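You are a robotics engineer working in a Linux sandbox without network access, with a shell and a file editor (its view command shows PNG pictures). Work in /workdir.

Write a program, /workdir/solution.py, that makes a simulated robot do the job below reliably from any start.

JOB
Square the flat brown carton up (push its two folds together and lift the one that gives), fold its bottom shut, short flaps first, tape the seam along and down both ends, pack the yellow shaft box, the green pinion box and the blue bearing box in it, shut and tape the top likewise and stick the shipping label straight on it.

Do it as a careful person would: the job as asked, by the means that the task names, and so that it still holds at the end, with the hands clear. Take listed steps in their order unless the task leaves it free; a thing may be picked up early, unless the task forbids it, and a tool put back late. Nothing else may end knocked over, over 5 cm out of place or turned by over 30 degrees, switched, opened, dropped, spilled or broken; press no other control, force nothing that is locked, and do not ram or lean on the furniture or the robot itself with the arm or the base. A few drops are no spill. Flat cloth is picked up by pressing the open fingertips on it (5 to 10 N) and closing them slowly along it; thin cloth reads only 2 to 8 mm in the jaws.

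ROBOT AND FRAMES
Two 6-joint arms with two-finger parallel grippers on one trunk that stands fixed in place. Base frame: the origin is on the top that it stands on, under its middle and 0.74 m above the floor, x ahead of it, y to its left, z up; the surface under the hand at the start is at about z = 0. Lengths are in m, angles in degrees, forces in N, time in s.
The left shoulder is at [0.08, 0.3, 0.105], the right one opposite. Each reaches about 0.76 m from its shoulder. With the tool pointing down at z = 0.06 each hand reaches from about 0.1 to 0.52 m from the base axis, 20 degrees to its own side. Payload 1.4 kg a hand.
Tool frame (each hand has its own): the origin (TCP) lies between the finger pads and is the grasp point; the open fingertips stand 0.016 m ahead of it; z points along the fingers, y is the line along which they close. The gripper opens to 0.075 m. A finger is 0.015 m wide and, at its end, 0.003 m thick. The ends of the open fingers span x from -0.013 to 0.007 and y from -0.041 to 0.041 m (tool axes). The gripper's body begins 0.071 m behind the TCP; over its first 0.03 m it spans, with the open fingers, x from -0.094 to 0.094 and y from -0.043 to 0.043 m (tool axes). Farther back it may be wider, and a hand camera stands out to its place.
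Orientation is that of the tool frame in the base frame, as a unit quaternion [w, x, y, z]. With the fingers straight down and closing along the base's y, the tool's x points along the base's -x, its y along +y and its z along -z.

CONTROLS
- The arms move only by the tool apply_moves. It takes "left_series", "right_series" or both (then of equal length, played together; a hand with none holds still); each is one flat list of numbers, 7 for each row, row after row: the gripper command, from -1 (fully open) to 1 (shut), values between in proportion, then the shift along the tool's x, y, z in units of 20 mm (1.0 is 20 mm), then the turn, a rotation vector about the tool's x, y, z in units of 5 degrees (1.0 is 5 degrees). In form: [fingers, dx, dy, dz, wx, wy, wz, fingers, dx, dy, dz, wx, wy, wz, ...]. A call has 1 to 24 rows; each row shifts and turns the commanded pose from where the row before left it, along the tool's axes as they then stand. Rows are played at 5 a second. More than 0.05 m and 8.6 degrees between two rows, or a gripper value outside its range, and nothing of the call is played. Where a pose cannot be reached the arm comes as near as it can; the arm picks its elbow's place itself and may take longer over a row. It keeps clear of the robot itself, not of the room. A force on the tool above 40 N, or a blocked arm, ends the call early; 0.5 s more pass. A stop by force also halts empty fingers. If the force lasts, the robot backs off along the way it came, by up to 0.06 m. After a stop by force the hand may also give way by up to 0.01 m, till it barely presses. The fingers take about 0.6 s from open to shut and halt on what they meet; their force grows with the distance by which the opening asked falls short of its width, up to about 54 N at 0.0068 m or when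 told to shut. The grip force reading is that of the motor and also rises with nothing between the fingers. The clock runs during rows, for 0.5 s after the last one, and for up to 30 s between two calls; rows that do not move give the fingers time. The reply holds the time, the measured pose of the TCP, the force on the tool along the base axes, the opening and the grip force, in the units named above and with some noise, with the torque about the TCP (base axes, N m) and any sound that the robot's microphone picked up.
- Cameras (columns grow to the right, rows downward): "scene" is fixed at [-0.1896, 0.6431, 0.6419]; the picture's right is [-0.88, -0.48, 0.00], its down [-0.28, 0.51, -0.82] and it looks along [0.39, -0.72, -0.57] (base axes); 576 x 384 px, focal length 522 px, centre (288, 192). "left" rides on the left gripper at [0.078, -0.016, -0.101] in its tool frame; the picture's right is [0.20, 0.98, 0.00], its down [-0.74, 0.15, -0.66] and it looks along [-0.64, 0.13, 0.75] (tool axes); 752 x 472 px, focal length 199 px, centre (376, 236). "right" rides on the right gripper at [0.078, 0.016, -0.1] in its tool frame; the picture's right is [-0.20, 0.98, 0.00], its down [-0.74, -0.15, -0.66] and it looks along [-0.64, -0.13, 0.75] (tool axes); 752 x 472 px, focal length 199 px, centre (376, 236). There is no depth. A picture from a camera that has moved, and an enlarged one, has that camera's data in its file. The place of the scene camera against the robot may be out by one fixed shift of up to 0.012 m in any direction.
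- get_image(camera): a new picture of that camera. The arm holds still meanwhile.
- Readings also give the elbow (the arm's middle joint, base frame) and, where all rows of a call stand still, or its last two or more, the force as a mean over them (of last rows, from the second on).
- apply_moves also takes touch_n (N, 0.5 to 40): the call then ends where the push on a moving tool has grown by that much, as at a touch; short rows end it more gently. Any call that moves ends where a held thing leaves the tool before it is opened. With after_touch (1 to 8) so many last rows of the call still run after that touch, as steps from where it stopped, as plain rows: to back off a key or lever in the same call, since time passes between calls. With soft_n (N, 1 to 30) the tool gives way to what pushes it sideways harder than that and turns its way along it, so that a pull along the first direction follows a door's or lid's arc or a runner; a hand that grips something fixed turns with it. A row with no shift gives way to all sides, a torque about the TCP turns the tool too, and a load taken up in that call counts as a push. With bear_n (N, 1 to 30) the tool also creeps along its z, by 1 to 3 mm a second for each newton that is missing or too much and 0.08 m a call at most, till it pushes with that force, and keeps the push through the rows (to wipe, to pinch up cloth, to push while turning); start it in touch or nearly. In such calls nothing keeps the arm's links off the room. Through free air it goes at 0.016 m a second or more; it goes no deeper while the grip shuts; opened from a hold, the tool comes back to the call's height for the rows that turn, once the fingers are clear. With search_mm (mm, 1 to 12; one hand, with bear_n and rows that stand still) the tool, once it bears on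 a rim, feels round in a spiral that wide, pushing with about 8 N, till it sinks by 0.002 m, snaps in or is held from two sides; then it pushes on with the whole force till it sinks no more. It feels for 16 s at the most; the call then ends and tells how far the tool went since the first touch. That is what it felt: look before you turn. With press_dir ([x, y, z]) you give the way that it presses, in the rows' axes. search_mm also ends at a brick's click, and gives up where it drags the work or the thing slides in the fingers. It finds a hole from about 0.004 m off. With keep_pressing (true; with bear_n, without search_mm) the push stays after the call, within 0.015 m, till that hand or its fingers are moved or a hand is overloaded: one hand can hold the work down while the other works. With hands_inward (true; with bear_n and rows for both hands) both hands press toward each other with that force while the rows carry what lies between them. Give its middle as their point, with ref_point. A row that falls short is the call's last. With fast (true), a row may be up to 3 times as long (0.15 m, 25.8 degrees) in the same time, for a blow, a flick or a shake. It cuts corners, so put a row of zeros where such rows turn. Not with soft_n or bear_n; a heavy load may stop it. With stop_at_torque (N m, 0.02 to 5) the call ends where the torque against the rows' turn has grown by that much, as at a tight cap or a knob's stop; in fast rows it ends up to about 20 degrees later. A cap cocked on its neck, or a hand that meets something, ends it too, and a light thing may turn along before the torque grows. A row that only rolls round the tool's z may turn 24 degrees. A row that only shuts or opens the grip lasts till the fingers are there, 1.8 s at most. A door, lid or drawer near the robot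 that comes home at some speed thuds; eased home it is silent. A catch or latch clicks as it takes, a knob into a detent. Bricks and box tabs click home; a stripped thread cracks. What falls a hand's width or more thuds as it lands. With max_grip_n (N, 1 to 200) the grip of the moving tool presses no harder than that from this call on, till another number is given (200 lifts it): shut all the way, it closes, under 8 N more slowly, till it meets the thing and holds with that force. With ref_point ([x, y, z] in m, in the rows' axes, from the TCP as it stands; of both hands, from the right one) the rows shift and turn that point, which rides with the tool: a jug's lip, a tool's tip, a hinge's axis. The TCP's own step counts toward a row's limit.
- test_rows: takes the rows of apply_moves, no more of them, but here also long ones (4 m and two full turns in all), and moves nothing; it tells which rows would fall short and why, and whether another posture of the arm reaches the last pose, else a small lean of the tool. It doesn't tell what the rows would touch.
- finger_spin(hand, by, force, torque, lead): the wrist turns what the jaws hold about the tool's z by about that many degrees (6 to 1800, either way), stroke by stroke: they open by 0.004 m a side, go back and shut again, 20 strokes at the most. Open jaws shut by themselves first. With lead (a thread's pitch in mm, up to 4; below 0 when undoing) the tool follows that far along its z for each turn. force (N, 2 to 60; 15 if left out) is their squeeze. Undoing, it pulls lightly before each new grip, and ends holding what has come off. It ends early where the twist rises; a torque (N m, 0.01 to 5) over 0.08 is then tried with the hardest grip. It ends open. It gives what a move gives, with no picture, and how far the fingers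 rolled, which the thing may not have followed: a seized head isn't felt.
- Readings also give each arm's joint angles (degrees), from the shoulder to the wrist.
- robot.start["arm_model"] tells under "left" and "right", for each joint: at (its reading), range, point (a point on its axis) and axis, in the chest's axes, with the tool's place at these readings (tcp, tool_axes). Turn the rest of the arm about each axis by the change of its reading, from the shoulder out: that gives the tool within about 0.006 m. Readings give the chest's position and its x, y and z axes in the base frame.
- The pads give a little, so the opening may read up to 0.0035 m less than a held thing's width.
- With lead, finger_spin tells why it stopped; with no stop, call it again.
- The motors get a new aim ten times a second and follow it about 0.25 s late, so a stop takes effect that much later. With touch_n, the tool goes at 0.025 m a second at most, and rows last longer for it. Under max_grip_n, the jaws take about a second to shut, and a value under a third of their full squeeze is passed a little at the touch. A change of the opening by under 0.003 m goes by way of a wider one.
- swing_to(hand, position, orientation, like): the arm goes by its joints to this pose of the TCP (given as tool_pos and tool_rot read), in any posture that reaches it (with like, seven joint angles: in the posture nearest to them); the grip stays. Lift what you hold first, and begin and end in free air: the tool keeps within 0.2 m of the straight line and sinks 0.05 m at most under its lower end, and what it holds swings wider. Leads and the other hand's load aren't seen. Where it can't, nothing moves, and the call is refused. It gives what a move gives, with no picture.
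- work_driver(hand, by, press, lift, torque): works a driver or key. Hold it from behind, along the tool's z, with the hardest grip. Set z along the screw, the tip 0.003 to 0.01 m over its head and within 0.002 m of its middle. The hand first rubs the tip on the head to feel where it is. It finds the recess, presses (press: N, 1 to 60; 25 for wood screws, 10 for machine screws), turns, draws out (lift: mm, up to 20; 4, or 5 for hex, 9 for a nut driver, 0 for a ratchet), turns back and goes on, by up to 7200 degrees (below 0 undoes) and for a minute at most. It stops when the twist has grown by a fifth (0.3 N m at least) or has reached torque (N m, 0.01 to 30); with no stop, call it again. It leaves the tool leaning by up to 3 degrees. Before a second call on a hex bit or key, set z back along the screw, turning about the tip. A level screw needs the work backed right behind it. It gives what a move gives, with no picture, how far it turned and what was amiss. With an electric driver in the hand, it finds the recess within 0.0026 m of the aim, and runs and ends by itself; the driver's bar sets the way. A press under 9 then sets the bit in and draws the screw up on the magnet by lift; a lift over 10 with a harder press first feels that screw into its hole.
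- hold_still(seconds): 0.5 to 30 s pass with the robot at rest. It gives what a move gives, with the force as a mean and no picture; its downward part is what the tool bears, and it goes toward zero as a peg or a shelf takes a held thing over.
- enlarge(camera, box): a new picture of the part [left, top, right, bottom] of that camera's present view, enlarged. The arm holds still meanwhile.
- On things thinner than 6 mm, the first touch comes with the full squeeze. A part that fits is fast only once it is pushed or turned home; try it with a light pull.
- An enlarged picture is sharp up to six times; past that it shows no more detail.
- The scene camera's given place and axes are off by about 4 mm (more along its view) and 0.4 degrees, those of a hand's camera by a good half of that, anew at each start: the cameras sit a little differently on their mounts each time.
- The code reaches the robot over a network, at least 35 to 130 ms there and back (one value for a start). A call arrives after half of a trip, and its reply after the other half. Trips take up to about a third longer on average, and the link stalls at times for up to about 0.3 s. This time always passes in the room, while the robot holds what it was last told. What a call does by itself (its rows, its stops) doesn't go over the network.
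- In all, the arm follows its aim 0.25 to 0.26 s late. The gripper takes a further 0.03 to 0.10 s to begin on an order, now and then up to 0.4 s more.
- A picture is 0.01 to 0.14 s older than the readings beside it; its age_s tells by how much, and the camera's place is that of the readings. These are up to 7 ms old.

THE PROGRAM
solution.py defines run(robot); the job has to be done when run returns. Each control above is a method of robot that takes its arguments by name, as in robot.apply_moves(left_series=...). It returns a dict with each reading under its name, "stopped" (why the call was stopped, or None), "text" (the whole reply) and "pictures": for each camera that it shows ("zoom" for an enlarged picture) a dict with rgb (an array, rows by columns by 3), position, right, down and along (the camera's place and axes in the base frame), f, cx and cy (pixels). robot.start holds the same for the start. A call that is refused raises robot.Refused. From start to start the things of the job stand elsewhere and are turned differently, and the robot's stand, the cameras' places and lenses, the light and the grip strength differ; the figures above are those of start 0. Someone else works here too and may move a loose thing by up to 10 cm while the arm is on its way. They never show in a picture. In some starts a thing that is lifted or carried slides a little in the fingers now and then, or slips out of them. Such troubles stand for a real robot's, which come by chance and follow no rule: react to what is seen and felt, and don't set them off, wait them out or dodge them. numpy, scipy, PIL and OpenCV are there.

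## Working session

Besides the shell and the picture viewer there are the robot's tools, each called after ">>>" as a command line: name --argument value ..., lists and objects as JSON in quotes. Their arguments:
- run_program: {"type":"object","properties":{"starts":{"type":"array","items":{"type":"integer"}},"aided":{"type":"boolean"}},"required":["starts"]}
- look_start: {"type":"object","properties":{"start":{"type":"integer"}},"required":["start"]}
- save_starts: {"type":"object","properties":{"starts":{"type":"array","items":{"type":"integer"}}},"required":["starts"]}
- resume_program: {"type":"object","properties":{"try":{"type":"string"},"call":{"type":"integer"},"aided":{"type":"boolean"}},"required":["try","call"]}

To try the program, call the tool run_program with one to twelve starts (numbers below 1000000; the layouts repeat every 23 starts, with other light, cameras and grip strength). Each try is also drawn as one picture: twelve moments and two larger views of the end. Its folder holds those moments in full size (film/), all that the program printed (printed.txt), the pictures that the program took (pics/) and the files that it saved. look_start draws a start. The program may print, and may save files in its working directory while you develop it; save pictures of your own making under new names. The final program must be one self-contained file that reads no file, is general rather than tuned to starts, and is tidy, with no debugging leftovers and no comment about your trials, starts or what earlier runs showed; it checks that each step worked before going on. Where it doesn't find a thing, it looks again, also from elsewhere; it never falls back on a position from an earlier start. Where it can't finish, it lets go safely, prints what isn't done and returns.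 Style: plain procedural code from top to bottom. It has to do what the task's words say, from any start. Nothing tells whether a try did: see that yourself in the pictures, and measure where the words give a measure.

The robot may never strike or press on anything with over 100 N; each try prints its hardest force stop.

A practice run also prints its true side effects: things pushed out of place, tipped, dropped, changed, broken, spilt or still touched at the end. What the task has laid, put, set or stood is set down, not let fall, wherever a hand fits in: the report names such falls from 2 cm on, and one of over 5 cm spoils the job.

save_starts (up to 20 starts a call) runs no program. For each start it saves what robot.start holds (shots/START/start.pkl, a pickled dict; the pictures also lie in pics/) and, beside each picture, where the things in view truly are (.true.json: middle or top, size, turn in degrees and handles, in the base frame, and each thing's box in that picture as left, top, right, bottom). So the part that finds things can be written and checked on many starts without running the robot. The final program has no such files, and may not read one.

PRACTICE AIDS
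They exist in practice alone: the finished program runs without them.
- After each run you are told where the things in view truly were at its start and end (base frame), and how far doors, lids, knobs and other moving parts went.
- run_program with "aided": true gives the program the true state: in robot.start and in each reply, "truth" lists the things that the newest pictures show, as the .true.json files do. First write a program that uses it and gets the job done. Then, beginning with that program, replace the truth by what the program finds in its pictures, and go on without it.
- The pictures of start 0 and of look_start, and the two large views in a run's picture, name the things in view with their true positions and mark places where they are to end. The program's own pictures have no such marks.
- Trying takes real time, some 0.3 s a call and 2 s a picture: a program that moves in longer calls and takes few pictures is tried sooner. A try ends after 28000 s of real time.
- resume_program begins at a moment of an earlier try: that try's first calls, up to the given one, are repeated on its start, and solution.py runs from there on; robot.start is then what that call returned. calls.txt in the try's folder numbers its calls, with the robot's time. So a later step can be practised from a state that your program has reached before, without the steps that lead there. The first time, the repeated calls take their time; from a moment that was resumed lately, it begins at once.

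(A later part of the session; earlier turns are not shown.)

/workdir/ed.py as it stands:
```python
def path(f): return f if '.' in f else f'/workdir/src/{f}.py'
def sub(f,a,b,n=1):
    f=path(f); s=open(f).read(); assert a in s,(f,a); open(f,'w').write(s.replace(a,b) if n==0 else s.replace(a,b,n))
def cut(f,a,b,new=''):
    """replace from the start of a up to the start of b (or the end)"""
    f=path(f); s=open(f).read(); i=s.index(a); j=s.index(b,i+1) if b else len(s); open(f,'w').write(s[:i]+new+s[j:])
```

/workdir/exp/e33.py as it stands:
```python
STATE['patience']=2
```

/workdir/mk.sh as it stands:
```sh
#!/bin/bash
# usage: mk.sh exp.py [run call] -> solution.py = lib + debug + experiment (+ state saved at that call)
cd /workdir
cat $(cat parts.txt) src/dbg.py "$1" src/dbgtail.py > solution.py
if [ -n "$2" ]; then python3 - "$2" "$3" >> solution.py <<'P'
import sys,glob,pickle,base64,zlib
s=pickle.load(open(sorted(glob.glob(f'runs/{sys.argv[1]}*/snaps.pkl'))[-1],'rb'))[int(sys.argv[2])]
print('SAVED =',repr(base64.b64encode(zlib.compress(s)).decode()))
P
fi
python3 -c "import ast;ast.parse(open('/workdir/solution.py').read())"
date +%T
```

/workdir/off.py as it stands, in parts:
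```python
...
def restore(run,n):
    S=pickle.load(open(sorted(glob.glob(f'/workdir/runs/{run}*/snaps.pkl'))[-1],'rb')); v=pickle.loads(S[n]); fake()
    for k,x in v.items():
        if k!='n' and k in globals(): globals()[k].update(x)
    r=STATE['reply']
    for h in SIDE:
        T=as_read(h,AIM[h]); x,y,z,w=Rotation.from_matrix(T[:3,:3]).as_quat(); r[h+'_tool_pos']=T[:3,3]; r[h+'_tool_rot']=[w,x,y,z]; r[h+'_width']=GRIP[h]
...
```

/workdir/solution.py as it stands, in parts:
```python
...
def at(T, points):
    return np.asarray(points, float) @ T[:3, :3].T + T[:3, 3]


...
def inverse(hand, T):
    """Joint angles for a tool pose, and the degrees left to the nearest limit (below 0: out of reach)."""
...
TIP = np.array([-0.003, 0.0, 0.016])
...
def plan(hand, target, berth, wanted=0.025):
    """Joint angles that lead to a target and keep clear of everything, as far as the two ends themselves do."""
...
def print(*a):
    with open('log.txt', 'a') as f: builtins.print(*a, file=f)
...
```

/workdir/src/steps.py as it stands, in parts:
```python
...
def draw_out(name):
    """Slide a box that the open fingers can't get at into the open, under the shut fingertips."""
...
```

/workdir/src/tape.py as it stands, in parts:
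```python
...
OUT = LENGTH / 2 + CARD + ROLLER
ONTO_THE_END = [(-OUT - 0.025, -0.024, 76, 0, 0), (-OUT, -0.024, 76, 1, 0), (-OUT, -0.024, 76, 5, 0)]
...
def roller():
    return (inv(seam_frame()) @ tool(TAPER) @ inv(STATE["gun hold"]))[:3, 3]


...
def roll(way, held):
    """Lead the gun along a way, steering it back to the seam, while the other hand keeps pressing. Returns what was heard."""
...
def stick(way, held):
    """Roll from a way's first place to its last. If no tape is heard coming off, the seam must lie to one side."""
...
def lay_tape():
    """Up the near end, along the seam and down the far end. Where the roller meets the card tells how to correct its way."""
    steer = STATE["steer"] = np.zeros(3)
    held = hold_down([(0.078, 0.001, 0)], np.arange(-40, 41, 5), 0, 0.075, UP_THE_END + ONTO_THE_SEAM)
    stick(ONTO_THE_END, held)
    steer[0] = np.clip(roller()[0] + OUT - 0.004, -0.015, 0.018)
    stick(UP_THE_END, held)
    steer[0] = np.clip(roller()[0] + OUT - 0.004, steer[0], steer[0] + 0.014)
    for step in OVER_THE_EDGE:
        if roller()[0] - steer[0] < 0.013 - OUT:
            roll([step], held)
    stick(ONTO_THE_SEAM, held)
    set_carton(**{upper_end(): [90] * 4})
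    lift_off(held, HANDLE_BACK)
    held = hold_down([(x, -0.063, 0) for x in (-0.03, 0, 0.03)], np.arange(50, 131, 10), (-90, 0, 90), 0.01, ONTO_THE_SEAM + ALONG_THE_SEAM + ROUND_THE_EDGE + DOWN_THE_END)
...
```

```bash
cd /workdir && python3 - <<'EOF'
exec(open('ed.py').read())
sub('tape','''    stick(ONTO_THE_END, held)
    steer[0] = np.clip(roller()[0] + OUT - 0.004, -0.015, 0.018)
''','''    heard = roll(ONTO_THE_END, held)
    steer[0] = np.clip(roller()[0] + OUT - 0.004, -0.015, 0.018)
    if "rip" not in heard:
        stick(ONTO_THE_END, held)
''')
EOF
for r in 161:530 180:378; do W=170 ./lg.sh 082_start${r%:*} | grep -B5 -A3 "TEXT ${r#*:}" | cut -c1-170; done; W=170 ./lg.sh 082_start161 | grep -B3 -A5 "TEXT 134"; grep -h "Could" runs/082_start161/log.txt; sed -n '1,/^def bend/p' src/carton.py | grep -v '^$'
```

```text
#321 d[25 -4 6] a78 err[-10 -7 -7] K[11 5] 1 
#322 d[27 -1 5] a78 err[-9 -7 -6] K[11 5] 1 
#323 d[20 1 4] a78 err[-10 -7 -5] K[11 5] 1 
 stop: aside -.011
#324 d[27 5 6] a77 err[-7 -7 -7] K[11 16] 1 
 TEXT 530 left hand out of reach, approached as far as the arm can: row 2 (row 2: the arm would meet the other arm; short by .008 m and 2.0 degrees)
 stop: left hand out of reach, approached as far as the arm can: row 2 (row 2: the arm would meet the other arm; short by .008 m and 2.0 degrees)
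#325 d[29 5 6] a77 err[-9 -7 -7] K[11 16] 1 
 TEXT 531 left hand out of reach, approached as far as the arm can: row 1 (row 1: the arm would meet the other arm; short by .01 m and 2.0 degrees)
#238 d[17 -5 1] a77 err[-6 4 -4] K[5 7] 2 
#239 d[39 -3 1] a81 err[-5 4 -4] K[5 7] 2 rip
#240 d[15 -3 3] a78 err[-4 3 -4] K[5 7] 2 
#241 d[15 -1 1] a77 err[-5 4 -2] K[5 7] 2 
#242 d[6 -1 -0] a77 err[-5 3 -1] K[5 7] 2 rip
 TEXT 378 right hand out of reach, approached as far as the arm can: row 1 (row 1: the arm would meet the other arm; short by .01 m and 2.0 degrees)
 stop: right hand out of reach, approached as far as the arm can: row 1 (row 1: the arm would meet the other arm; short by .01 m and 2.0 degrees)
#244 d[7 1 1] a83 err[-3 3 -3] K[5 7] 2 
[388] hold: r[7 29 61] 14d w.0081 | K[.257 .007 .136] yaw32 up-z~0 c88 b[90,90,90,90]
 pick blue bearing box 108 .86
 pick blue bearing box 102 .87
 saw blue bearing box left [.037 .13 ] .80 err [4 2] -1.3
 TEXT 134 left hand out of reach, approached as far as the arm can: row 5 (row 5: the arm would meet the robot's body; short by .01 m and .0 degrees)
 stop: left hand out of reach, approached as far as the arm can: row 5 (row 5: the arm would meet the robot's body; short by .01 m and .0 degrees)
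[142] low: l[-3 -2 -4] 1d w.0517 | K[.116 -.148 .007] yaw-94 up-y~0 c2
 set blue bearing box [.36  .308 .01 ] {'centre': [.358, .312, .01], 'yaw': 91.0, 'tilt': 0}
 pair 679 435 cost .14 .25 room .367
 touch [-.003  -.0033] True
# ---------------------------------------------------------------- handling the carton
CARTON = {"K": None, "corner": 2.0, "bottom": [0.0] * 4, "top": [0.0] * 4}
END = {"bottom": -1, "top": 1}
WORK, SEAM_HEADING = np.array([0.25, 0.0, 0.0]), 25.0
TAPER, HOLDER = "left", "right"     # As the gun lies, only the left hand can draw it along the seam away from the robot.
def carton_at(**changes):
    return carton_blocks(**{**CARTON, **changes})
def set_carton(**changes):
    CARTON.update(changes)
    WORLD["carton"] = carton_at()
def upper_end():
    return "top" if CARTON["K"][2, 2] > 0 else "bottom"
def on_table(K, height=0.0, **changes):
    lowest = min(T[2, 3] - np.abs(T[2, :3]) @ half for T, half in carton_at(K=K, **changes))
    return shifted(K, (height - lowest) * Z)
def facing(K, long):
    """Which of the two long or the two short walls is on each hand's side."""
    k = int(long)
    if (K @ carton_walls(90)[k][0])[1, 0] < 0:
        k += 2
    return {"left": k, "right": (k + 2) % 4}
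def squeeze_plan(goal, lift):
    """Both hands' poses before, on and after two walls. To lift, the fingers stand steeply: only their ends have grip."""
    K = CARTON["K"]
    share = np.clip(np.arange(-2, 9) / 6, 0, 1)
    path = np.array([K, K] + [on_table(blend(K, goal, s), lift) for s in share[2:-2]] + [goal, goal])
    tilts = np.linspace(-1, 1, 9) * (32 if lift else 72)
    toward, first, last = grid(np.arange(0, 360, 10), tilts, tilts)
    apart = np.outer([0.025] + [0] * 9 + [0.025], Z)
    holds = touching(apart, pointing(toward[:, None], first[:, None] + np.outer(last - first, share), 0), -Z, 0.06)
    room = np.array([0, 0.07, 0.036]) - 0.03 * np.abs(np.column_stack([0 * toward, cos(toward), sin(toward)]))
    handy = sum(T[2, :3] * max(0, 0.12 - T[2, 3]) + T[0, :3] * max(0, 0.3 - T[0, 3]) * (lift > 0) for T in (K, goal))
    options, outward = {}, {}
    for hand, k in facing(path[5], abs(path[5, 1, 1]) > abs(path[5, 1, 0])).items():
        wall = carton_walls(CARTON["corner"])[k][0]
        spots = pose(X * CARD / 2 + np.clip(handy @ wall[:3, :3], -room, room), frame(X, Y))
        options[hand], outward[hand] = path @ wall @ spots[:, None] @ holds, (path @ wall)[:, :3, 0]
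    extra = (0.3 if lift else 0.8) * sin(toward) ** 4 + (first / 90) ** 4 + (last / 90) ** 4 + ((last - first) / 80) ** 2
    return best_pair(options, 0.06, [carton_at(K=T) for T in path], dict.fromkeys(SIDE, extra)), outward
def carry(goal):
    """Take the carton between both hands and slide it to another pose, or lift it if it is to be tipped."""
    goal = on_table(goal)
    lift = 0.015 if goal[2, :3] @ CARTON["K"][2, :3] < 0.9 else 0.0
    tracks, outward = squeeze_plan(goal, lift)
    for hand in SIDE:
        GRIP[hand] = 0.06
        travel(hand, tracks[hand][0])
    carton_stayed()
    pressed = {hand: [pressing(hand, shifted(T, -0.004 * out), (at(T, TIP), -6 * out)) for T, out in zip(tracks[hand], outward[hand])]
               for hand in SIDE}
    move({hand: [tracks[hand][1], pressed[hand][1]] for hand in SIDE}, 0.06)
    sh("squeeze")  # DBG
    move({hand: pressed[hand][2:6] for hand in SIDE}, 0.06, 22)
    sh("half")  # DBG
    move({hand: pressed[hand][6:-1] for hand in SIDE}, 0.06, 22)
    sh("carried")  # DBG
    move({hand: tracks[hand][-2:] for hand in SIDE}, 0.06)
    set_carton(K=goal)
def level_pose(yaw):
    """The carton the same way up as it is, in the work place and with its length along a heading."""
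    K = CARTON["K"]
    return pose(WORK, rot(Z, yaw + 180 * round((bearing(K[:3, 0]) - yaw) / 180)) @ rot(X, 0 if K[2, 2] > 0 else 180))
def bring(goal, within=0.015):
    """Carry the carton to a pose, until it is seen to stand there."""
    for _ in range(4):
        before = CARTON["K"]
        distance, angle = gap(before, on_table(goal))
        if distance < within and angle < 400 * within:
            return
        try:
            carry(goal)
        except NoRoom:
            carry(shifted(goal, 0.02 * X))
        see_carton((before, CARTON["corner"]))
        sh("brought", [])  # DBG
        if CARTON["K"][2, :3] @ goal[2, :3] < 0.9:
            break
    raise Trouble("the carton did not go where it should")
def turn_over(*poses):
    """Bring the carton to one pose after the other, from the one that has the same side up as it has now."""
    first = np.argmax([K[2, :3] @ CARTON["K"][2, :3] for K in poses])
    bring(poses[first])
    for before, K in zip(poses[first:], poses[first + 1:]):
        try:
            bring(K)
        except NoRoom:
            bring(shifted(before, 0.02 * X), 0.01)
            bring(K)
def hinge_frame(k):
    """An upper flap's hinge: x outward, z along the open flap."""
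    end, (T, _, height) = upper_end(), carton_walls(CARTON["corner"])[k]
    return CARTON["K"] @ T @ pose(END[end] * height / 2 * Z, rot(X, 0 if end == "top" else 180))
def flaps_at(angles):
    """The carton's blocks when some of the upper flaps, given by number, stand at other angles."""
    end = upper_end()
    return carton_at(**{end: [angles.get(k, now) for k, now in enumerate(CARTON[end])]})
def flap_options(hinge, angles):
    """Ways to bend a flap with shut fingers: poses before it and on it, their cost, and the forces needed."""
    askew, tilt, raising, roll = grid(np.arange(-90, 91, 10), np.arange(20, 61, 5), (0, 15), np.arange(-45, 46, 15))
    F = hinge @ pose(R=rot(Y, -angles))
    F[0] = F[0] @ pose(0.025 * X)
    axes = pointing((bearing(-hinge[:3, 0]) + askew)[:, None], tilt[:, None] - np.outer(raising, angles / 135), roll[:, None])
    pushes = -np.interp(angles, (0, 30, 90), (1, 4, 4.5))[:, None] * F[:, :3, 0]
    return touching((F @ [CARD / 2, 0, 0.072, 1])[:, :3], axes, -F[:, :3, 0], 0.0), (askew / 100) ** 2 + (roll / 100) ** 2, pushes
def sweep(first, last, count=10):
    return np.array([first, *np.linspace(first, last, count)])
def approach(tracks):
    for hand, track in tracks.items():
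        GRIP[hand] = 0.0
        travel(hand, track[0])
def bend(tracks, pushes, seconds):
```

```bash
cd /workdir; ./mk.sh exp/e33.py && python3 -m pyflakes solution.py 2>/dev/null | head -5; cat > /tmp/a.py <<'EOF'
exec(open('/workdir/off.py').read())
restore('082_start175',86); name='green pinion box'
def travel(h,T): print('travel',T[:3,3],inverse(h,T)); plan(h,inverse(h,T)[0],0)
def feel(h,T,w): return np.zeros(3)
def go(h,Ts,*a): print([at(T,TIP).round(3) for T in Ts])
def search(*a): pass
draw_out(name)
EOF
python3 /tmp/a.py
```

```text
13:50:37
   option right 390 cost 0.86 margin 7 room 0.008
travel [ 0.15   -0.3147  0.0771] (array([-14.8808, -15.2128, 134.3243,  80.2685,  -5.039 , -30.9801]), np.float64(6.731535489148797))
[array([ 0.167, -0.317,  0.022]), array([ 0.212, -0.294,  0.022]), array([ 0.191, -0.294,  0.031]), array([ 0.191, -0.294,  0.061])]
```

>>> run_program --starts '[175,166,164,203,204,207,208,209,211,213,215,216]' --aided true

```text
start 175: the program ran to its end; ended at 861 s after 515 calls; force stops 0; side effects: none; picture: runs/083_start175/film.png
truly, at the start (base frame, m): flat brown carton middle [0.185, 0.155, 0.002], turned 90.0 degrees; yellow shaft box middle [0.157, -0.061, 0.017], turned -165.0 degrees; flat brown carton inside top [0.23, 0.155, 0.089], turned 90.0 degrees; green pinion box middle [0.156, -0.228, 0.015], turned -81.0 degrees; blue bearing box middle [0.285, -0.07, 0.01], turned 96.0 degrees; shipping label middle [0.042, 0.55, 0.075], turned 90.0 degrees; flat brown carton back bottom flap middle [0.279, 0.325, 0.012], turned to 0.0 degrees (shut 90.0, open 0.0); flat brown carton front bottom flap middle [0.279, 0.155, 0.002], turned to 0.0 degrees (shut 90.0, open 0.0); flat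 brown carton back wall middle [0.185, 0.325, 0.012], turned to 178.0 degrees (shut 90.0, open 0.0); flat brown carton left bottom flap middle [0.275, 0.12, 0.009], turned to 0.0 degrees (shut 90.0, open 0.0); flat brown carton left wall middle [0.185, 0.12, 0.009], turned to 2.0 degrees (shut 90.0, open 0.0); flat brown carton back top flap middle [0.091, 0.325, 0.012], turned to 0.0 degrees (shut 90.0, open 0.0); flat brown carton front top flap middle [0.091, 0.155, 0.002], turned to 0.0 degrees (shut 90.0, open 0.0); red tape gun middle [0.23, 0.636, 0.029], turned -82.0 degrees; flat brown carton left top flap middle [0.095, 0.12, 0.009], turned to 0.0 degrees (shut 90.0, open 0.0)
truly, at the end (base frame, m): flat brown carton middle [0.28, -0.073, 0.052], turned -155.0 degrees; shipping label middle [0.251, -0.037, 0.105], turned -66.0 degrees; flat brown carton left top flap middle [0.316, 0.039, 0.099], turned to 89.7 degrees (shut 90.0, open 0.0); flat brown carton back top flap middle [0.226, 0.046, 0.103], turned to 90.0 degrees (shut 90.0, open 0.0); flat brown carton front top flap middle [0.262, -0.034, 0.103], turned to 89.9 degrees (shut 90.0, open 0.0); flat brown carton back wall middle [0.208, 0.085, 0.052], turned to 89.7 degrees (shut 90.0, open 0.0); flat brown carton left wall middle [0.355, 0.057, 0.052], turned to 90.3 degrees (shut 90.0, open 0.0); flat brown carton right top flap middle [0.173, -0.027, 0.099], turned to 89.7 degrees (shut 90.0, open 0.0)
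truly, parts that move: flat brown carton back bottom flap turns from 90 (shut) to 0 (open) degrees: 0 at the start, 0 to 90.3 on the way, 90 at the end; flat brown carton front bottom flap turns from 90 (shut) to 0 (open) degrees: 0 at the start, 0 to 90.3 on the way, 90 at the end; flat brown carton back wall turns from 90 (shut) to 0 (open) degrees: 178 at the start, 45 to 178 on the way, 89.7 at the end; flat brown carton left bottom flap turns from 90 (shut) to 0 (open) degrees: 0 at the start, 0 to 143 on the way, 89.8 at the end; flat brown carton left wall turns from 90 (shut) to 0 (open) degrees: 2 at the start, 2 to 135 on the way, 90.3 at the end; flat brown carton back top flap turns from 90 (shut) to 0 (open) degrees: 0 at the start, -1.1 to 90.3 on the way, 90 at the end; flat brown carton front top flap turns from 90 (shut) to 0 (open) degrees: 0 at the start, 0 to 90.3 on the way, 89.9 at the end; flat brown carton left top flap turns from 90 (shut) to 0 (open) degrees: 0 at the start, 0 to 124.9 on the way, 89.7 at the end

start 166: the program ran to its end; ended at 952 s after 586 calls; force stops 0; side effects: none; picture: runs/083_start166/film.png
truly, at the start (base frame, m): flat brown carton middle [0.316, 0.24, 0.002], turned 101.0 degrees; yellow shaft box middle [0.191, 0.015, 0.017], turned -5.0 degrees; flat brown carton inside top [0.359, 0.249, 0.089], turned 101.0 degrees; green pinion box middle [0.181, -0.083, 0.015], turned -57.0 degrees; blue bearing box middle [0.326, -0.017, 0.01], turned 109.0 degrees; shipping label middle [0.085, 0.606, 0.075], turned 89.0 degrees; flat brown carton front bottom flap middle [0.408, 0.258, 0.002], turned to 0.0 degrees (shut 90.0, open 0.0); flat brown carton left bottom flap middle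 [0.411, 0.223, 0.009], turned to 0.0 degrees (shut 90.0, open 0.0); flat brown carton left wall middle [0.322, 0.206, 0.009], turned to 2.0 degrees (shut 90.0, open 0.0); flat brown carton back bottom flap middle [0.374, 0.425, 0.012], turned to 0.0 degrees (shut 90.0, open 0.0); flat brown carton back wall middle [0.282, 0.407, 0.012], turned to 178.0 degrees (shut 90.0, open 0.0); flat brown carton front top flap middle [0.224, 0.222, 0.002], turned to 0.0 degrees (shut 90.0, open 0.0); flat brown carton left top flap middle [0.234, 0.188, 0.009], turned to 0.0 degrees (shut 90.0, open 0.0); flat brown carton back top flap middle [0.19, 0.388, 0.012], turned to 0.0 degrees (shut 90.0, open 0.0); red tape gun middle [0.264, 0.67, 0.029], turned -90.0 degrees
truly, at the end (base frame, m): flat brown carton middle [0.298, -0.062, 0.052], turned -153.0 degrees; shipping label middle [0.266, -0.027, 0.105], turned -61.0 degrees; flat brown carton left top flap middle [0.325, 0.048, 0.099], turned to 89.8 degrees (shut 90.0, open 0.0); flat brown carton back top flap middle [0.232, 0.051, 0.103], turned to 89.9 degrees (shut 90.0, open 0.0); flat brown carton front top flap middle [0.278, -0.024, 0.103], turned to 90.0 degrees (shut 90.0, open 0.0); flat brown carton left wall middle [0.363, 0.07, 0.052], turned to 87.8 degrees (shut 90.0, open 0.0); flat brown carton back wall middle [0.212, 0.089, 0.052], turned to 92.2 degrees (shut 90.0, open 0.0); flat brown carton right top flap middle [0.184, -0.022, 0.098], turned to 91.1 degrees (shut 90.0, open 0.0)
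truly, parts that move: flat brown carton front bottom flap turns from 90 (shut) to 0 (open) degrees: 0 at the start, -1.3 to 90.3 on the way, 90 at the end; flat brown carton left bottom flap turns from 90 (shut) to 0 (open) degrees: 0 at the start, 0 to 148.5 on the way, 89.8 at the end; flat brown carton left wall turns from 90 (shut) to 0 (open) degrees: 2 at the start, 2 to 135 on the way, 87.8 at the end; flat brown carton back bottom flap turns from 90 (shut) to 0 (open) degrees: 0 at the start, -0.7 to 90.3 on the way, 90 at the end; flat brown carton back wall turns from 90 (shut) to 0 (open) degrees: 178 at the start, 45 to 178 on the way, 92.2 at the end; flat brown carton front top flap turns from 90 (shut) to 0 (open) degrees: 0 at the start, 0 to 90.3 on the way, 90 at the end; flat brown carton left top flap turns from 90 (shut) to 0 (open) degrees: 0 at the start, 0 to 125.7 on the way, 89.8 at the end; flat brown carton back top flap turns from 90 (shut) to 0 (open) degrees: 0 at the start, -1.5 to 90.3 on the way, 89.9 at the end

start 164: the program ran to its end; ended at 911 s after 565 calls; force stops 0; side effects: none; picture: runs/083_start164/film.png
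truly, at the start (base frame, m): flat brown carton middle [0.235, 0.205, 0.002], turned 90.0 degrees; yellow shaft box middle [0.204, -0.114, 0.017], turned -123.0 degrees; flat brown carton inside top [0.28, 0.205, 0.089], turned 90.0 degrees; green pinion box middle [0.093, -0.133, 0.015], turned -151.0 degrees; blue bearing box middle [0.205, 0.026, 0.01], turned -106.0 degrees; shipping label middle [0.092, 0.6, 0.075], turned 90.0 degrees; flat brown carton back bottom flap middle [0.329, 0.375, 0.012], turned to 0.0 degrees (shut 90.0, open 0.0); flat brown carton front bottom flap middle [0.329, 0.205, 0.002], turned to 0.0 degrees (shut 90.0, open 0.0); flat brown carton left bottom flap middle [0.325, 0.17, 0.009], turned to 0.0 degrees (shut 90.0, open 0.0); flat brown carton back wall middle [0.235, 0.375, 0.012], turned to 178.0 degrees (shut 90.0, open 0.0); flat brown carton left wall middle [0.235, 0.17, 0.009], turned to 2.0 degrees (shut 90.0, open 0.0); flat brown carton back top flap middle [0.141, 0.375, 0.012], turned to 0.0 degrees (shut 90.0, open 0.0); flat brown carton front top flap middle [0.141, 0.205, 0.002], turned to 0.0 degrees (shut 90.0, open 0.0); flat brown carton left top flap middle [0.145, 0.17, 0.009], turned to 0.0 degrees (shut 90.0, open 0.0); red tape gun middle [0.28, 0.686, 0.029], turned -82.0 degrees
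truly, at the end (base frame, m): flat brown carton middle [0.283, -0.07, 0.052], turned -155.0 degrees; shipping label middle [0.245, -0.032, 0.105], turned -65.0 degrees; flat brown carton left top flap middle [0.315, 0.04, 0.099], turned to 89.9 degrees (shut 90.0, open 0.0); flat brown carton back top flap middle [0.222, 0.046, 0.103], turned to 90.0 degrees (shut 90.0, open 0.0); flat brown carton front top flap middle [0.264, -0.031, 0.103], turned to 90.2 degrees (shut 90.0, open 0.0); flat brown carton left wall middle [0.353, 0.059, 0.052], turned to 87.8 degrees (shut 90.0, open 0.0); flat brown carton back wall middle [0.203, 0.085, 0.052], turned to 92.2 degrees (shut 90.0, open 0.0); flat brown carton right top flap middle [0.171, -0.025, 0.099], turned to 89.9 degrees (shut 90.0, open 0.0)
truly, parts that move: flat brown carton back bottom flap turns from 90 (shut) to 0 (open) degrees: 0 at the start, -1.5 to 90.3 on the way, 90 at the end; flat brown carton front bottom flap turns from 90 (shut) to 0 (open) degrees: 0 at the start, -1.5 to 90.3 on the way, 90 at the end; flat brown carton left bottom flap turns from 90 (shut) to 0 (open) degrees: 0 at the start, 0 to 152.5 on the way, 89.8 at the end; flat brown carton back wall turns from 90 (shut) to 0 (open) degrees: 178 at the start, 45 to 178 on the way, 92.2 at the end; flat brown carton left wall turns from 90 (shut) to 0 (open) degrees: 2 at the start, 2 to 135 on the way, 87.8 at the end; flat brown carton back top flap turns from 90 (shut) to 0 (open) degrees: 0 at the start, -0.8 to 90.3 on the way, 90 at the end; flat brown carton front top flap turns from 90 (shut) to 0 (open) degrees: 0 at the start, 0 to 90.3 on the way, 90.2 at the end; flat brown carton left top flap turns from 90 (shut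) to 0 (open) degrees: 0 at the start, 0 to 123 on the way, 89.9 at the end

start 203: the program ran to its end; ended at 877 s after 533 calls; force stops 0; side effects: none; picture: runs/083_start203/film.png
truly, at the start (base frame, m): yellow shaft box middle [0.195, -0.24, 0.017], turned -66.0 degrees; flat brown carton inside top [0.28, 0.105, 0.089], turned 90.0 degrees; green pinion box middle [0.312, -0.3, 0.015], turned 25.0 degrees; blue bearing box middle [0.252, -0.08, 0.01], turned -102.0 degrees; shipping label middle [0.092, 0.5, 0.075], turned 90.0 degrees; flat brown carton back bottom flap middle [0.329, 0.275, 0.012], turned to 0.0 degrees (shut 90.0, open 0.0); flat brown carton back wall middle [0.235, 0.275, 0.012], turned to 178.0 degrees (shut 90.0, open 0.0); flat brown carton front bottom flap middle [0.329, 0.105, 0.002], turned to 0.0 degrees (shut 90.0, open 0.0); flat brown carton left bottom flap middle [0.325, 0.07, 0.009], turned to 0.0 degrees (shut 90.0, open 0.0); flat brown carton back top flap middle [0.141, 0.275, 0.012], turned to 0.0 degrees (shut 90.0, open 0.0); flat brown carton left wall middle [0.235, 0.07, 0.009], turned to 2.0 degrees (shut 90.0, open 0.0); red tape gun middle [0.28, 0.586, 0.029], turned -82.0 degrees; flat brown carton front top flap middle [0.141, 0.105, 0.002], turned to 0.0 degrees (shut 90.0, open 0.0); flat brown carton left top flap middle [0.145, 0.07, 0.009], turned to 0.0 degrees (shut 90.0, open 0.0); label feeder middle [0.059, 0.5, 0.038], turned 90.0 degrees
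truly, at the end (base frame, m): flat brown carton middle [0.288, -0.079, 0.052], turned -155.0 degrees; shipping label middle [0.257, -0.05, 0.105], turned -65.0 degrees; flat brown carton front top flap middle [0.27, -0.04, 0.103], turned to 90.2 degrees (shut 90.0, open 0.0); flat brown carton left top flap middle [0.322, 0.031, 0.099], turned to 89.9 degrees (shut 90.0, open 0.0); flat brown carton back top flap middle [0.23, 0.038, 0.103], turned to 90.0 degrees (shut 90.0, open 0.0); flat brown carton right top flap middle [0.178, -0.033, 0.098], turned to 91.4 degrees (shut 90.0, open 0.0); flat brown carton back wall middle [0.212, 0.077, 0.052], turned to 91.4 degrees (shut 90.0, open 0.0); flat brown carton left wall middle [0.361, 0.05, 0.052], turned to 88.6 degrees (shut 90.0, open 0.0)
truly, parts that move: flat brown carton back bottom flap turns from 90 (shut) to 0 (open) degrees: 0 at the start, -1.5 to 90.3 on the way, 90 at the end; flat brown carton back wall turns from 90 (shut) to 0 (open) degrees: 178 at the start, 45 to 178 on the way, 91.4 at the end; flat brown carton front bottom flap turns from 90 (shut) to 0 (open) degrees: 0 at the start, -1.5 to 90.3 on the way, 90 at the end; flat brown carton left bottom flap turns from 90 (shut) to 0 (open) degrees: 0 at the start, 0 to 148.7 on the way, 89.7 at the end; flat brown carton back top flap turns from 90 (shut) to 0 (open) degrees: 0 at the start, -1.5 to 90.3 on the way, 90 at the end; flat brown carton left wall turns from 90 (shut) to 0 (open) degrees: 2 at the start, 2 to 135 on the way, 88.6 at the end; flat brown carton front top flap turns from 90 (shut) to 0 (open) degrees: 0 at the start, -0.6 to 90.3 on the way, 90.2 at the end; flat brown carton left top flap turns from 90 (shut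) to 0 (open) degrees: 0 at the start, 0 to 124.1 on the way, 89.9 at the end

start 204: the program ran to its end; ended at 817 s after 499 calls; force stops 0; side effects: none; picture: runs/083_start204/film.png
truly, at the start (base frame, m): flat brown carton middle [0.185, 0.155, 0.002], turned 90.0 degrees; yellow shaft box middle [0.224, -0.195, 0.017], turned -66.0 degrees; flat brown carton inside top [0.23, 0.155, 0.089], turned 90.0 degrees; green pinion box middle [0.148, -0.038, 0.015], turned 133.0 degrees; blue bearing box middle [0.319, -0.009, 0.01], turned -179.0 degrees; shipping label middle [0.042, 0.55, 0.075], turned 90.0 degrees; flat brown carton back bottom flap middle [0.279, 0.325, 0.012], turned to 0.0 degrees (shut 90.0, open 0.0); flat brown carton front bottom flap middle [0.279, 0.155, 0.002], turned to 0.0 degrees (shut 90.0, open 0.0); flat brown carton back wall middle [0.185, 0.325, 0.012], turned to 178.0 degrees (shut 90.0, open 0.0); flat brown carton left bottom flap middle [0.275, 0.12, 0.009], turned to 0.0 degrees (shut 90.0, open 0.0); flat brown carton left wall middle [0.185, 0.12, 0.009], turned to 2.0 degrees (shut 90.0, open 0.0); flat brown carton back top flap middle [0.091, 0.325, 0.012], turned to 0.0 degrees (shut 90.0, open 0.0); flat brown carton front top flap middle [0.091, 0.155, 0.002], turned to 0.0 degrees (shut 90.0, open 0.0); flat brown carton left top flap middle [0.095, 0.12, 0.009], turned to 0.0 degrees (shut 90.0, open 0.0); red tape gun middle [0.23, 0.636, 0.029], turned -82.0 degrees
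truly, at the end (base frame, m): flat brown carton middle [0.28, -0.081, 0.052], turned -155.0 degrees; shipping label middle [0.246, -0.037, 0.105], turned -63.0 degrees; flat brown carton front top flap middle [0.261, -0.042, 0.103], turned to 90.2 degrees (shut 90.0, open 0.0); flat brown carton back top flap middle [0.218, 0.035, 0.103], turned to 90.0 degrees (shut 90.0, open 0.0); flat brown carton left top flap middle [0.311, 0.029, 0.099], turned to 89.9 degrees (shut 90.0, open 0.0); flat brown carton right top flap middle [0.168, -0.036, 0.098], turned to 92.1 degrees (shut 90.0, open 0.0); flat brown carton back wall middle [0.2, 0.074, 0.052], turned to 92.3 degrees (shut 90.0, open 0.0); flat brown carton left wall middle [0.35, 0.049, 0.052], turned to 87.7 degrees (shut 90.0, open 0.0)
truly, parts that move: flat brown carton back bottom flap turns from 90 (shut) to 0 (open) degrees: 0 at the start, 0 to 90.3 on the way, 90 at the end; flat brown carton front bottom flap turns from 90 (shut) to 0 (open) degrees: 0 at the start, 0 to 90.3 on the way, 90.1 at the end; flat brown carton back wall turns from 90 (shut) to 0 (open) degrees: 178 at the start, 45 to 178 on the way, 92.3 at the end; flat brown carton left bottom flap turns from 90 (shut) to 0 (open) degrees: 0 at the start, 0 to 147.4 on the way, 89.8 at the end; flat brown carton left wall turns from 90 (shut) to 0 (open) degrees: 2 at the start, 2 to 135 on the way, 87.7 at the end; flat brown carton back top flap turns from 90 (shut) to 0 (open) degrees: 0 at the start, -1.8 to 90.3 on the way, 90 at the end; flat brown carton front top flap turns from 90 (shut) to 0 (open) degrees: 0 at the start, 0 to 90.3 on the way, 90.2 at the end; flat brown carton left top flap turns from 90 (shut) to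 0 (open) degrees: 0 at the start, 0 to 126.5 on the way, 89.9 at the end

start 207: the program ran to its end; ended at 1021 s after 635 calls; force stops 1, the hardest at 41 N; side effects: none; picture: runs/083_start207/film.png
truly, at the start (base frame, m): flat brown carton middle [0.122, -0.063, 0.002], turned -94.0 degrees; yellow shaft box middle [0.245, 0.159, 0.017], turned -124.0 degrees; flat brown carton inside top [0.078, -0.059, 0.089], turned -94.0 degrees; green pinion box middle [0.118, 0.117, 0.015], turned 154.0 degrees; blue bearing box middle [0.033, 0.128, 0.01], turned 166.0 degrees; shipping label middle [0.223, -0.472, 0.075], turned -99.0 degrees; label feeder middle [0.256, -0.477, 0.038], turned -99.0 degrees; red tape gun middle [0.067, -0.528, 0.029], turned 86.0 degrees; flat brown carton right top flap middle [0.196, -0.274, 0.005], turned to -0.0 degrees (shut 90.0, open 0.0); flat brown carton back top flap middle [0.203, -0.239, 0.012], turned to 0.0 degrees (shut 90.0, open 0.0); flat brown carton right wall middle [0.107, -0.267, 0.005], turned to 2.0 degrees (shut 90.0, open 0.0); flat brown carton back wall middle [0.109, -0.232, 0.012], turned to 178.0 degrees (shut 90.0, open 0.0); flat brown carton back bottom flap middle [0.016, -0.225, 0.012], turned to 0.0 degrees (shut 90.0, open 0.0); leaflet middle [0.387, -0.154, 0.133], turned -94.0 degrees; flat brown carton left top flap middle [0.215, -0.035, 0.009], turned to 0.0 degrees (shut 90.0, open 0.0); flat brown carton front top flap middle [0.216, -0.07, 0.002], turned to 0.0 degrees (shut 90.0, open 0.0)
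truly, at the end (base frame, m): flat brown carton middle [0.138, 0.217, 0.052], turned 73.0 degrees; shipping label middle [0.183, 0.198, 0.105], turned -14.0 degrees; flat brown carton right top flap middle [0.245, 0.269, 0.099], turned to 89.9 degrees (shut 90.0, open 0.0); flat brown carton back top flap middle [0.264, 0.183, 0.103], turned to 90.0 degrees (shut 90.0, open 0.0); flat brown carton front top flap middle [0.179, 0.205, 0.103], turned to 90.2 degrees (shut 90.0, open 0.0); leaflet middle [0.384, -0.152, 0.133], turned -94.0 degrees; flat brown carton right wall middle [0.257, 0.311, 0.052], turned to 88.7 degrees (shut 90.0, open 0.0); flat brown carton left top flap middle [0.198, 0.119, 0.099], turned to 89.9 degrees (shut 90.0, open 0.0); flat brown carton back wall middle [0.305, 0.171, 0.052], turned to 91.3 degrees (shut 90.0, open 0.0); label feeder middle [0.256, -0.477, 0.038], turned -98.0 degrees; flat brown carton left wall middle [0.186, 0.077, 0.052], turned to 88.7 degrees (shut 90.0, open 0.0)
truly, parts that move: flat brown carton right top flap turns from 90 (shut) to 0 (open) degrees: -0 at the start, -0 to 124.2 on the way, 89.9 at the end; flat brown carton back top flap turns from 90 (shut) to 0 (open) degrees: 0 at the start, 0 to 90.3 on the way, 90 at the end; flat brown carton right wall turns from 90 (shut) to 0 (open) degrees: 2 at the start, 2 to 95.4 on the way, 88.7 at the end; flat brown carton back wall turns from 90 (shut) to 0 (open) degrees: 178 at the start, 45 to 178 on the way, 91.3 at the end; flat brown carton back bottom flap turns from 90 (shut) to 0 (open) degrees: 0 at the start, -1.5 to 90.3 on the way, 90 at the end; flat brown carton left top flap turns from 90 (shut) to 0 (open) degrees: 0 at the start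, -1.6 to 150.6 on the way, 89.9 at the end; flat brown carton front top flap turns from 90 (shut) to 0 (open) degrees: 0 at the start, -2 to 90.3 on the way, 90.2 at the end; flat brown carton left wall turns from 90 (shut) to 0 (open) degrees: 2 at the start, 2 to 135 on the way, 88.7 at the end

start 208: the program ran to its end; ended at 890 s after 527 calls; force stops 0; side effects: none; picture: runs/083_start208/film.png
truly, at the start (base frame, m): yellow shaft box middle [0.191, -0.235, 0.017], turned -6.0 degrees; flat brown carton inside top [0.23, 0.155, 0.089], turned 90.0 degrees; green pinion box middle [0.192, -0.072, 0.015], turned 5.0 degrees; blue bearing box middle [0.334, -0.095, 0.01], turned -155.0 degrees; shipping label middle [0.042, 0.55, 0.075], turned 90.0 degrees; flat brown carton back bottom flap middle [0.279, 0.325, 0.012], turned to 0.0 degrees (shut 90.0, open 0.0); flat brown carton front bottom flap middle [0.279, 0.155, 0.002], turned to 0.0 degrees (shut 90.0, open 0.0); flat brown carton back wall middle [0.185, 0.325, 0.012], turned to 178.0 degrees (shut 90.0, open 0.0); flat brown carton left bottom flap middle [0.275, 0.12, 0.009], turned to 0.0 degrees (shut 90.0, open 0.0); flat brown carton left wall middle [0.185, 0.12, 0.009], turned to 2.0 degrees (shut 90.0, open 0.0); flat brown carton back top flap middle [0.091, 0.325, 0.012], turned to 0.0 degrees (shut 90.0, open 0.0); red tape gun middle [0.23, 0.636, 0.029], turned -82.0 degrees; flat brown carton left top flap middle [0.095, 0.12, 0.009], turned to 0.0 degrees (shut 90.0, open 0.0)
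truly, at the end (base frame, m): flat brown carton middle [0.281, -0.07, 0.052], turned -153.0 degrees; shipping label middle [0.26, -0.033, 0.105], turned -62.0 degrees; flat brown carton left top flap middle [0.312, 0.043, 0.099], turned to 90.0 degrees (shut 90.0, open 0.0); flat brown carton back top flap middle [0.221, 0.046, 0.103], turned to 90.0 degrees (shut 90.0, open 0.0); flat brown carton front top flap middle [0.261, -0.032, 0.103], turned to 90.2 degrees (shut 90.0, open 0.0); flat brown carton back wall middle [0.202, 0.085, 0.052], turned to 90.3 degrees (shut 90.0, open 0.0); flat brown carton left wall middle [0.35, 0.062, 0.052], turned to 89.7 degrees (shut 90.0, open 0.0); flat brown carton right top flap middle [0.171, -0.028, 0.099], turned to 90.0 degrees (shut 90.0, open 0.0)
truly, parts that move: flat brown carton back bottom flap turns from 90 (shut) to 0 (open) degrees: 0 at the start, -1.5 to 90.3 on the way, 90 at the end; flat brown carton front bottom flap turns from 90 (shut) to 0 (open) degrees: 0 at the start, -1.5 to 90.3 on the way, 90 at the end; flat brown carton back wall turns from 90 (shut) to 0 (open) degrees: 178 at the start, 45 to 178 on the way, 90.3 at the end; flat brown carton left bottom flap turns from 90 (shut) to 0 (open) degrees: 0 at the start, 0 to 146.5 on the way, 89.7 at the end; flat brown carton left wall turns from 90 (shut) to 0 (open) degrees: 2 at the start, 2 to 135 on the way, 89.7 at the end; flat brown carton back top flap turns from 90 (shut) to 0 (open) degrees: 0 at the start, -0.7 to 90.3 on the way, 90 at the end; flat brown carton left top flap turns from 90 (shut) to 0 (open) degrees: 0 at the start, 0 to 124.8 on the way, 90 at the end; flat brown carton right bottom flap turns from 90 (shut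) to 0 (open) degrees: -0 at the start, -0 to 147.6 on the way, 89.8 at the end

start 209: the program ran to its end; ended at 1173 s after 725 calls; force stops 9, the hardest at 57 N; side effects: spares leaflet is still touched; picture: runs/083_start209/film.png
truly, at the start (base frame, m): yellow shaft box middle [0.253, 0.248, 0.017], turned -156.0 degrees; flat brown carton inside top [0.114, -0.049, 0.089], turned -111.0 degrees; green pinion box middle [0.158, 0.142, 0.015], turned 144.0 degrees; blue bearing box middle [0.04, 0.132, 0.01], turned -79.0 degrees; shipping label middle [0.323, -0.422, 0.075], turned -115.0 degrees; label feeder middle [0.353, -0.436, 0.038], turned -115.0 degrees; red tape gun middle [0.159, -0.549, 0.029], turned 83.0 degrees; flat brown carton back top flap middle [0.183, -0.257, 0.012], turned to 0.0 degrees (shut 90.0, open 0.0); leaflet middle [0.419, -0.103, 0.133], turned -104.0 degrees; flat brown carton back wall middle [0.095, -0.223, 0.012], turned to 178.0 degrees (shut 90.0, open 0.0); flat brown carton front top flap middle [0.243, -0.098, 0.002], turned to 0.0 degrees (shut 90.0, open 0.0); flat brown carton left top flap middle [0.252, -0.064, 0.009], turned to 0.0 degrees (shut 90.0, open 0.0); flat brown carton left wall middle [0.168, -0.032, 0.009], turned to 2.0 degrees (shut 90.0, open 0.0); flat brown carton back bottom flap middle [0.008, -0.19, 0.012], turned to 0.0 degrees (shut 90.0, open 0.0); flat brown carton left bottom flap middle [0.084, 0.0, 0.009], turned to 0.0 degrees (shut 90.0, open 0.0)
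truly, at the end (base frame, m): flat brown carton middle [0.137, 0.217, 0.052], turned 73.0 degrees; shipping label middle [0.179, 0.197, 0.105], turned -15.0 degrees; leaflet middle [0.543, -0.155, 0.134], turned -88.0 degrees; label feeder middle [0.353, -0.436, 0.038], turned -115.0 degrees; flat brown carton back wall middle [0.304, 0.169, 0.052], turned to 91.5 degrees (shut 90.0, open 0.0); flat brown carton back bottom flap middle [0.263, 0.182, 0.002], turned to 90.0 degrees (shut 90.0, open 0.0); flat brown carton back top flap middle [0.263, 0.182, 0.103], turned to 90.0 degrees (shut 90.0, open 0.0); flat brown carton left top flap middle [0.196, 0.118, 0.099], turned to 89.9 degrees (shut 90.0, open 0.0); flat brown carton left wall middle [0.184, 0.077, 0.052], turned to 88.5 degrees (shut 90.0, open 0.0); flat brown carton right top flap middle [0.245, 0.268, 0.099], turned to 89.9 degrees (shut 90.0, open 0.0); flat brown carton right wall middle [0.257, 0.309, 0.052], turned to 88.5 degrees (shut 90.0, open 0.0); flat brown carton front top flap middle [0.178, 0.204, 0.103], turned to 90.2 degrees (shut 90.0, open 0.0); red tape gun middle [0.15, -0.554, 0.029], turned 81.0 degrees
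truly, parts that move: flat brown carton back top flap turns from 90 (shut) to 0 (open) degrees: 0 at the start, -0.8 to 90.3 on the way, 90 at the end; flat brown carton back wall turns from 90 (shut) to 0 (open) degrees: 178 at the start, 45 to 178 on the way, 91.5 at the end; flat brown carton front top flap turns from 90 (shut) to 0 (open) degrees: 0 at the start, -0.7 to 90.3 on the way, 90.2 at the end; flat brown carton left top flap turns from 90 (shut) to 0 (open) degrees: 0 at the start, 0 to 149.2 on the way, 89.9 at the end; flat brown carton left wall turns from 90 (shut) to 0 (open) degrees: 2 at the start, 2 to 135 on the way, 88.5 at the end; flat brown carton back bottom flap turns from 90 (shut) to 0 (open) degrees: 0 at the start, -1.7 to 90.3 on the way, 90 at the end; flat brown carton left bottom flap turns from 90 (shut) to 0 (open) degrees: 0 at the start, 0 to 152.9 on the way, 89.7 at the end; flat brown carton front bottom flap turns from 90 (shut) to 0 (open) degrees: 0 at the start, 0 to 90.3 on the way, 90 at the end

start 211: the program ran to its end; ended at 853 s after 514 calls; force stops 0; side effects: none; picture: runs/083_start211/film.png
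truly, at the start (base frame, m): flat brown carton middle [0.184, 0.192, 0.002], turned 97.0 degrees; yellow shaft box middle [0.103, -0.1, 0.017], turned -80.0 degrees; flat brown carton inside top [0.229, 0.198, 0.089], turned 97.0 degrees; green pinion box middle [0.255, -0.172, 0.015], turned 33.0 degrees; blue bearing box middle [0.215, -0.051, 0.01], turned 134.0 degrees; shipping label middle [0.001, 0.66, 0.075], turned 103.0 degrees; flat brown carton front bottom flap middle [0.277, 0.204, 0.002], turned to 0.0 degrees (shut 90.0, open 0.0); flat brown carton back bottom flap middle [0.255, 0.372, 0.012], turned to 0.0 degrees (shut 90.0, open 0.0); flat brown carton left bottom flap middle [0.278, 0.169, 0.009], turned to 0.0 degrees (shut 90.0, open 0.0); flat brown carton back wall middle [0.162, 0.36, 0.012], turned to 178.0 degrees (shut 90.0, open 0.0); flat brown carton left wall middle [0.189, 0.157, 0.009], turned to 2.0 degrees (shut 90.0, open 0.0); flat brown carton front top flap middle [0.091, 0.18, 0.002], turned to 0.0 degrees (shut 90.0, open 0.0); flat brown carton back top flap middle [0.069, 0.348, 0.012], turned to 0.0 degrees (shut 90.0, open 0.0); flat brown carton left top flap middle [0.1, 0.145, 0.009], turned to 0.0 degrees (shut 90.0, open 0.0)
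truly, at the end (base frame, m): flat brown carton middle [0.276, -0.081, 0.052], turned -156.0 degrees; shipping label middle [0.247, -0.052, 0.105], turned -65.0 degrees; flat brown carton front top flap middle [0.259, -0.042, 0.103], turned to 90.2 degrees (shut 90.0, open 0.0); flat brown carton left top flap middle [0.312, 0.027, 0.099], turned to 89.9 degrees (shut 90.0, open 0.0); flat brown carton back top flap middle [0.219, 0.036, 0.103], turned to 90.0 degrees (shut 90.0, open 0.0); flat brown carton right top flap middle [0.166, -0.033, 0.099], turned to 89.9 degrees (shut 90.0, open 0.0); flat brown carton back wall middle [0.202, 0.076, 0.052], turned to 92.0 degrees (shut 90.0, open 0.0); flat brown carton left wall middle [0.351, 0.046, 0.052], turned to 88.0 degrees (shut 90.0, open 0.0)
truly, parts that move: flat brown carton front bottom flap turns from 90 (shut) to 0 (open) degrees: 0 at the start, 0 to 90.3 on the way, 90 at the end; flat brown carton back bottom flap turns from 90 (shut) to 0 (open) degrees: 0 at the start, 0 to 90.3 on the way, 90 at the end; flat brown carton left bottom flap turns from 90 (shut) to 0 (open) degrees: 0 at the start, 0 to 148.5 on the way, 89.8 at the end; flat brown carton back wall turns from 90 (shut) to 0 (open) degrees: 178 at the start, 45 to 178 on the way, 92 at the end; flat brown carton left wall turns from 90 (shut) to 0 (open) degrees: 2 at the start, 2 to 135 on the way, 88 at the end; flat brown carton front top flap turns from 90 (shut) to 0 (open) degrees: 0 at the start, -1.1 to 90.3 on the way, 90.2 at the end; flat brown carton back top flap turns from 90 (shut) to 0 (open) degrees: 0 at the start, -1.5 to 90.3 on the way, 90 at the end; flat brown carton left top flap turns from 90 (shut) to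 0 (open) degrees: 0 at the start, 0 to 126.4 on the way, 89.9 at the end

start 213: the program ran to its end; ended at 816 s after 505 calls; force stops 0; side effects: none; picture: runs/083_start213/film.png
truly, at the start (base frame, m): flat brown carton middle [0.219, 0.107, 0.002], turned 89.0 degrees; yellow shaft box middle [0.152, -0.094, 0.017], turned 153.0 degrees; flat brown carton inside top [0.264, 0.106, 0.089], turned 89.0 degrees; green pinion box middle [0.323, -0.15, 0.015], turned -67.0 degrees; blue bearing box middle [0.321, -0.063, 0.01], turned 118.0 degrees; shipping label middle [0.042, 0.5, 0.075], turned 90.0 degrees; flat brown carton back bottom flap middle [0.315, 0.275, 0.012], turned to 0.0 degrees (shut 90.0, open 0.0); flat brown carton back wall middle [0.222, 0.276, 0.012], turned to 178.0 degrees (shut 90.0, open 0.0); flat brown carton front bottom flap middle [0.313, 0.105, 0.002], turned to 0.0 degrees (shut 90.0, open 0.0); flat brown carton left bottom flap middle [0.309, 0.07, 0.009], turned to 0.0 degrees (shut 90.0, open 0.0); flat brown carton back top flap middle [0.128, 0.278, 0.012], turned to 0.0 degrees (shut 90.0, open 0.0); flat brown carton left wall middle [0.219, 0.071, 0.009], turned to 2.0 degrees (shut 90.0, open 0.0); red tape gun middle [0.23, 0.586, 0.029], turned -82.0 degrees; flat brown carton front top flap middle [0.126, 0.108, 0.002], turned to 0.0 degrees (shut 90.0, open 0.0); flat brown carton left top flap middle [0.129, 0.073, 0.009], turned to 0.0 degrees (shut 90.0, open 0.0); label feeder middle [0.009, 0.5, 0.038], turned 90.0 degrees
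truly, at the end (base frame, m): flat brown carton middle [0.278, -0.082, 0.052], turned -156.0 degrees; shipping label middle [0.244, -0.049, 0.105], turned -64.0 degrees; flat brown carton front top flap middle [0.261, -0.043, 0.103], turned to 90.1 degrees (shut 90.0, open 0.0); flat brown carton back top flap middle [0.219, 0.034, 0.103], turned to 90.0 degrees (shut 90.0, open 0.0); flat brown carton left top flap middle [0.312, 0.027, 0.099], turned to 89.9 degrees (shut 90.0, open 0.0); flat brown carton right top flap middle [0.167, -0.035, 0.099], turned to 89.9 degrees (shut 90.0, open 0.0); flat brown carton back wall middle [0.201, 0.074, 0.052], turned to 92.3 degrees (shut 90.0, open 0.0); flat brown carton left wall middle [0.351, 0.046, 0.052], turned to 87.7 degrees (shut 90.0, open 0.0)
truly, parts that move: flat brown carton back bottom flap turns from 90 (shut) to 0 (open) degrees: 0 at the start, -0.4 to 90.3 on the way, 90 at the end; flat brown carton back wall turns from 90 (shut) to 0 (open) degrees: 178 at the start, 45 to 178 on the way, 92.3 at the end; flat brown carton front bottom flap turns from 90 (shut) to 0 (open) degrees: 0 at the start, -0.1 to 90.3 on the way, 90 at the end; flat brown carton left bottom flap turns from 90 (shut) to 0 (open) degrees: 0 at the start, 0 to 148.3 on the way, 89.8 at the end; flat brown carton back top flap turns from 90 (shut) to 0 (open) degrees: 0 at the start, -1.4 to 90.3 on the way, 90 at the end; flat brown carton left wall turns from 90 (shut) to 0 (open) degrees: 2 at the start, 2 to 135 on the way, 87.7 at the end; flat brown carton front top flap turns from 90 (shut) to 0 (open) degrees: 0 at the start, 0 to 90.3 on the way, 90.1 at the end; flat brown carton left top flap turns from 90 (shut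) to 0 (open) degrees: 0 at the start, 0 to 125.9 on the way, 89.9 at the end

start 215: the program ran to its end; ended at 901 s after 578 calls; force stops 0; side effects: none; picture: runs/083_start215/film.png
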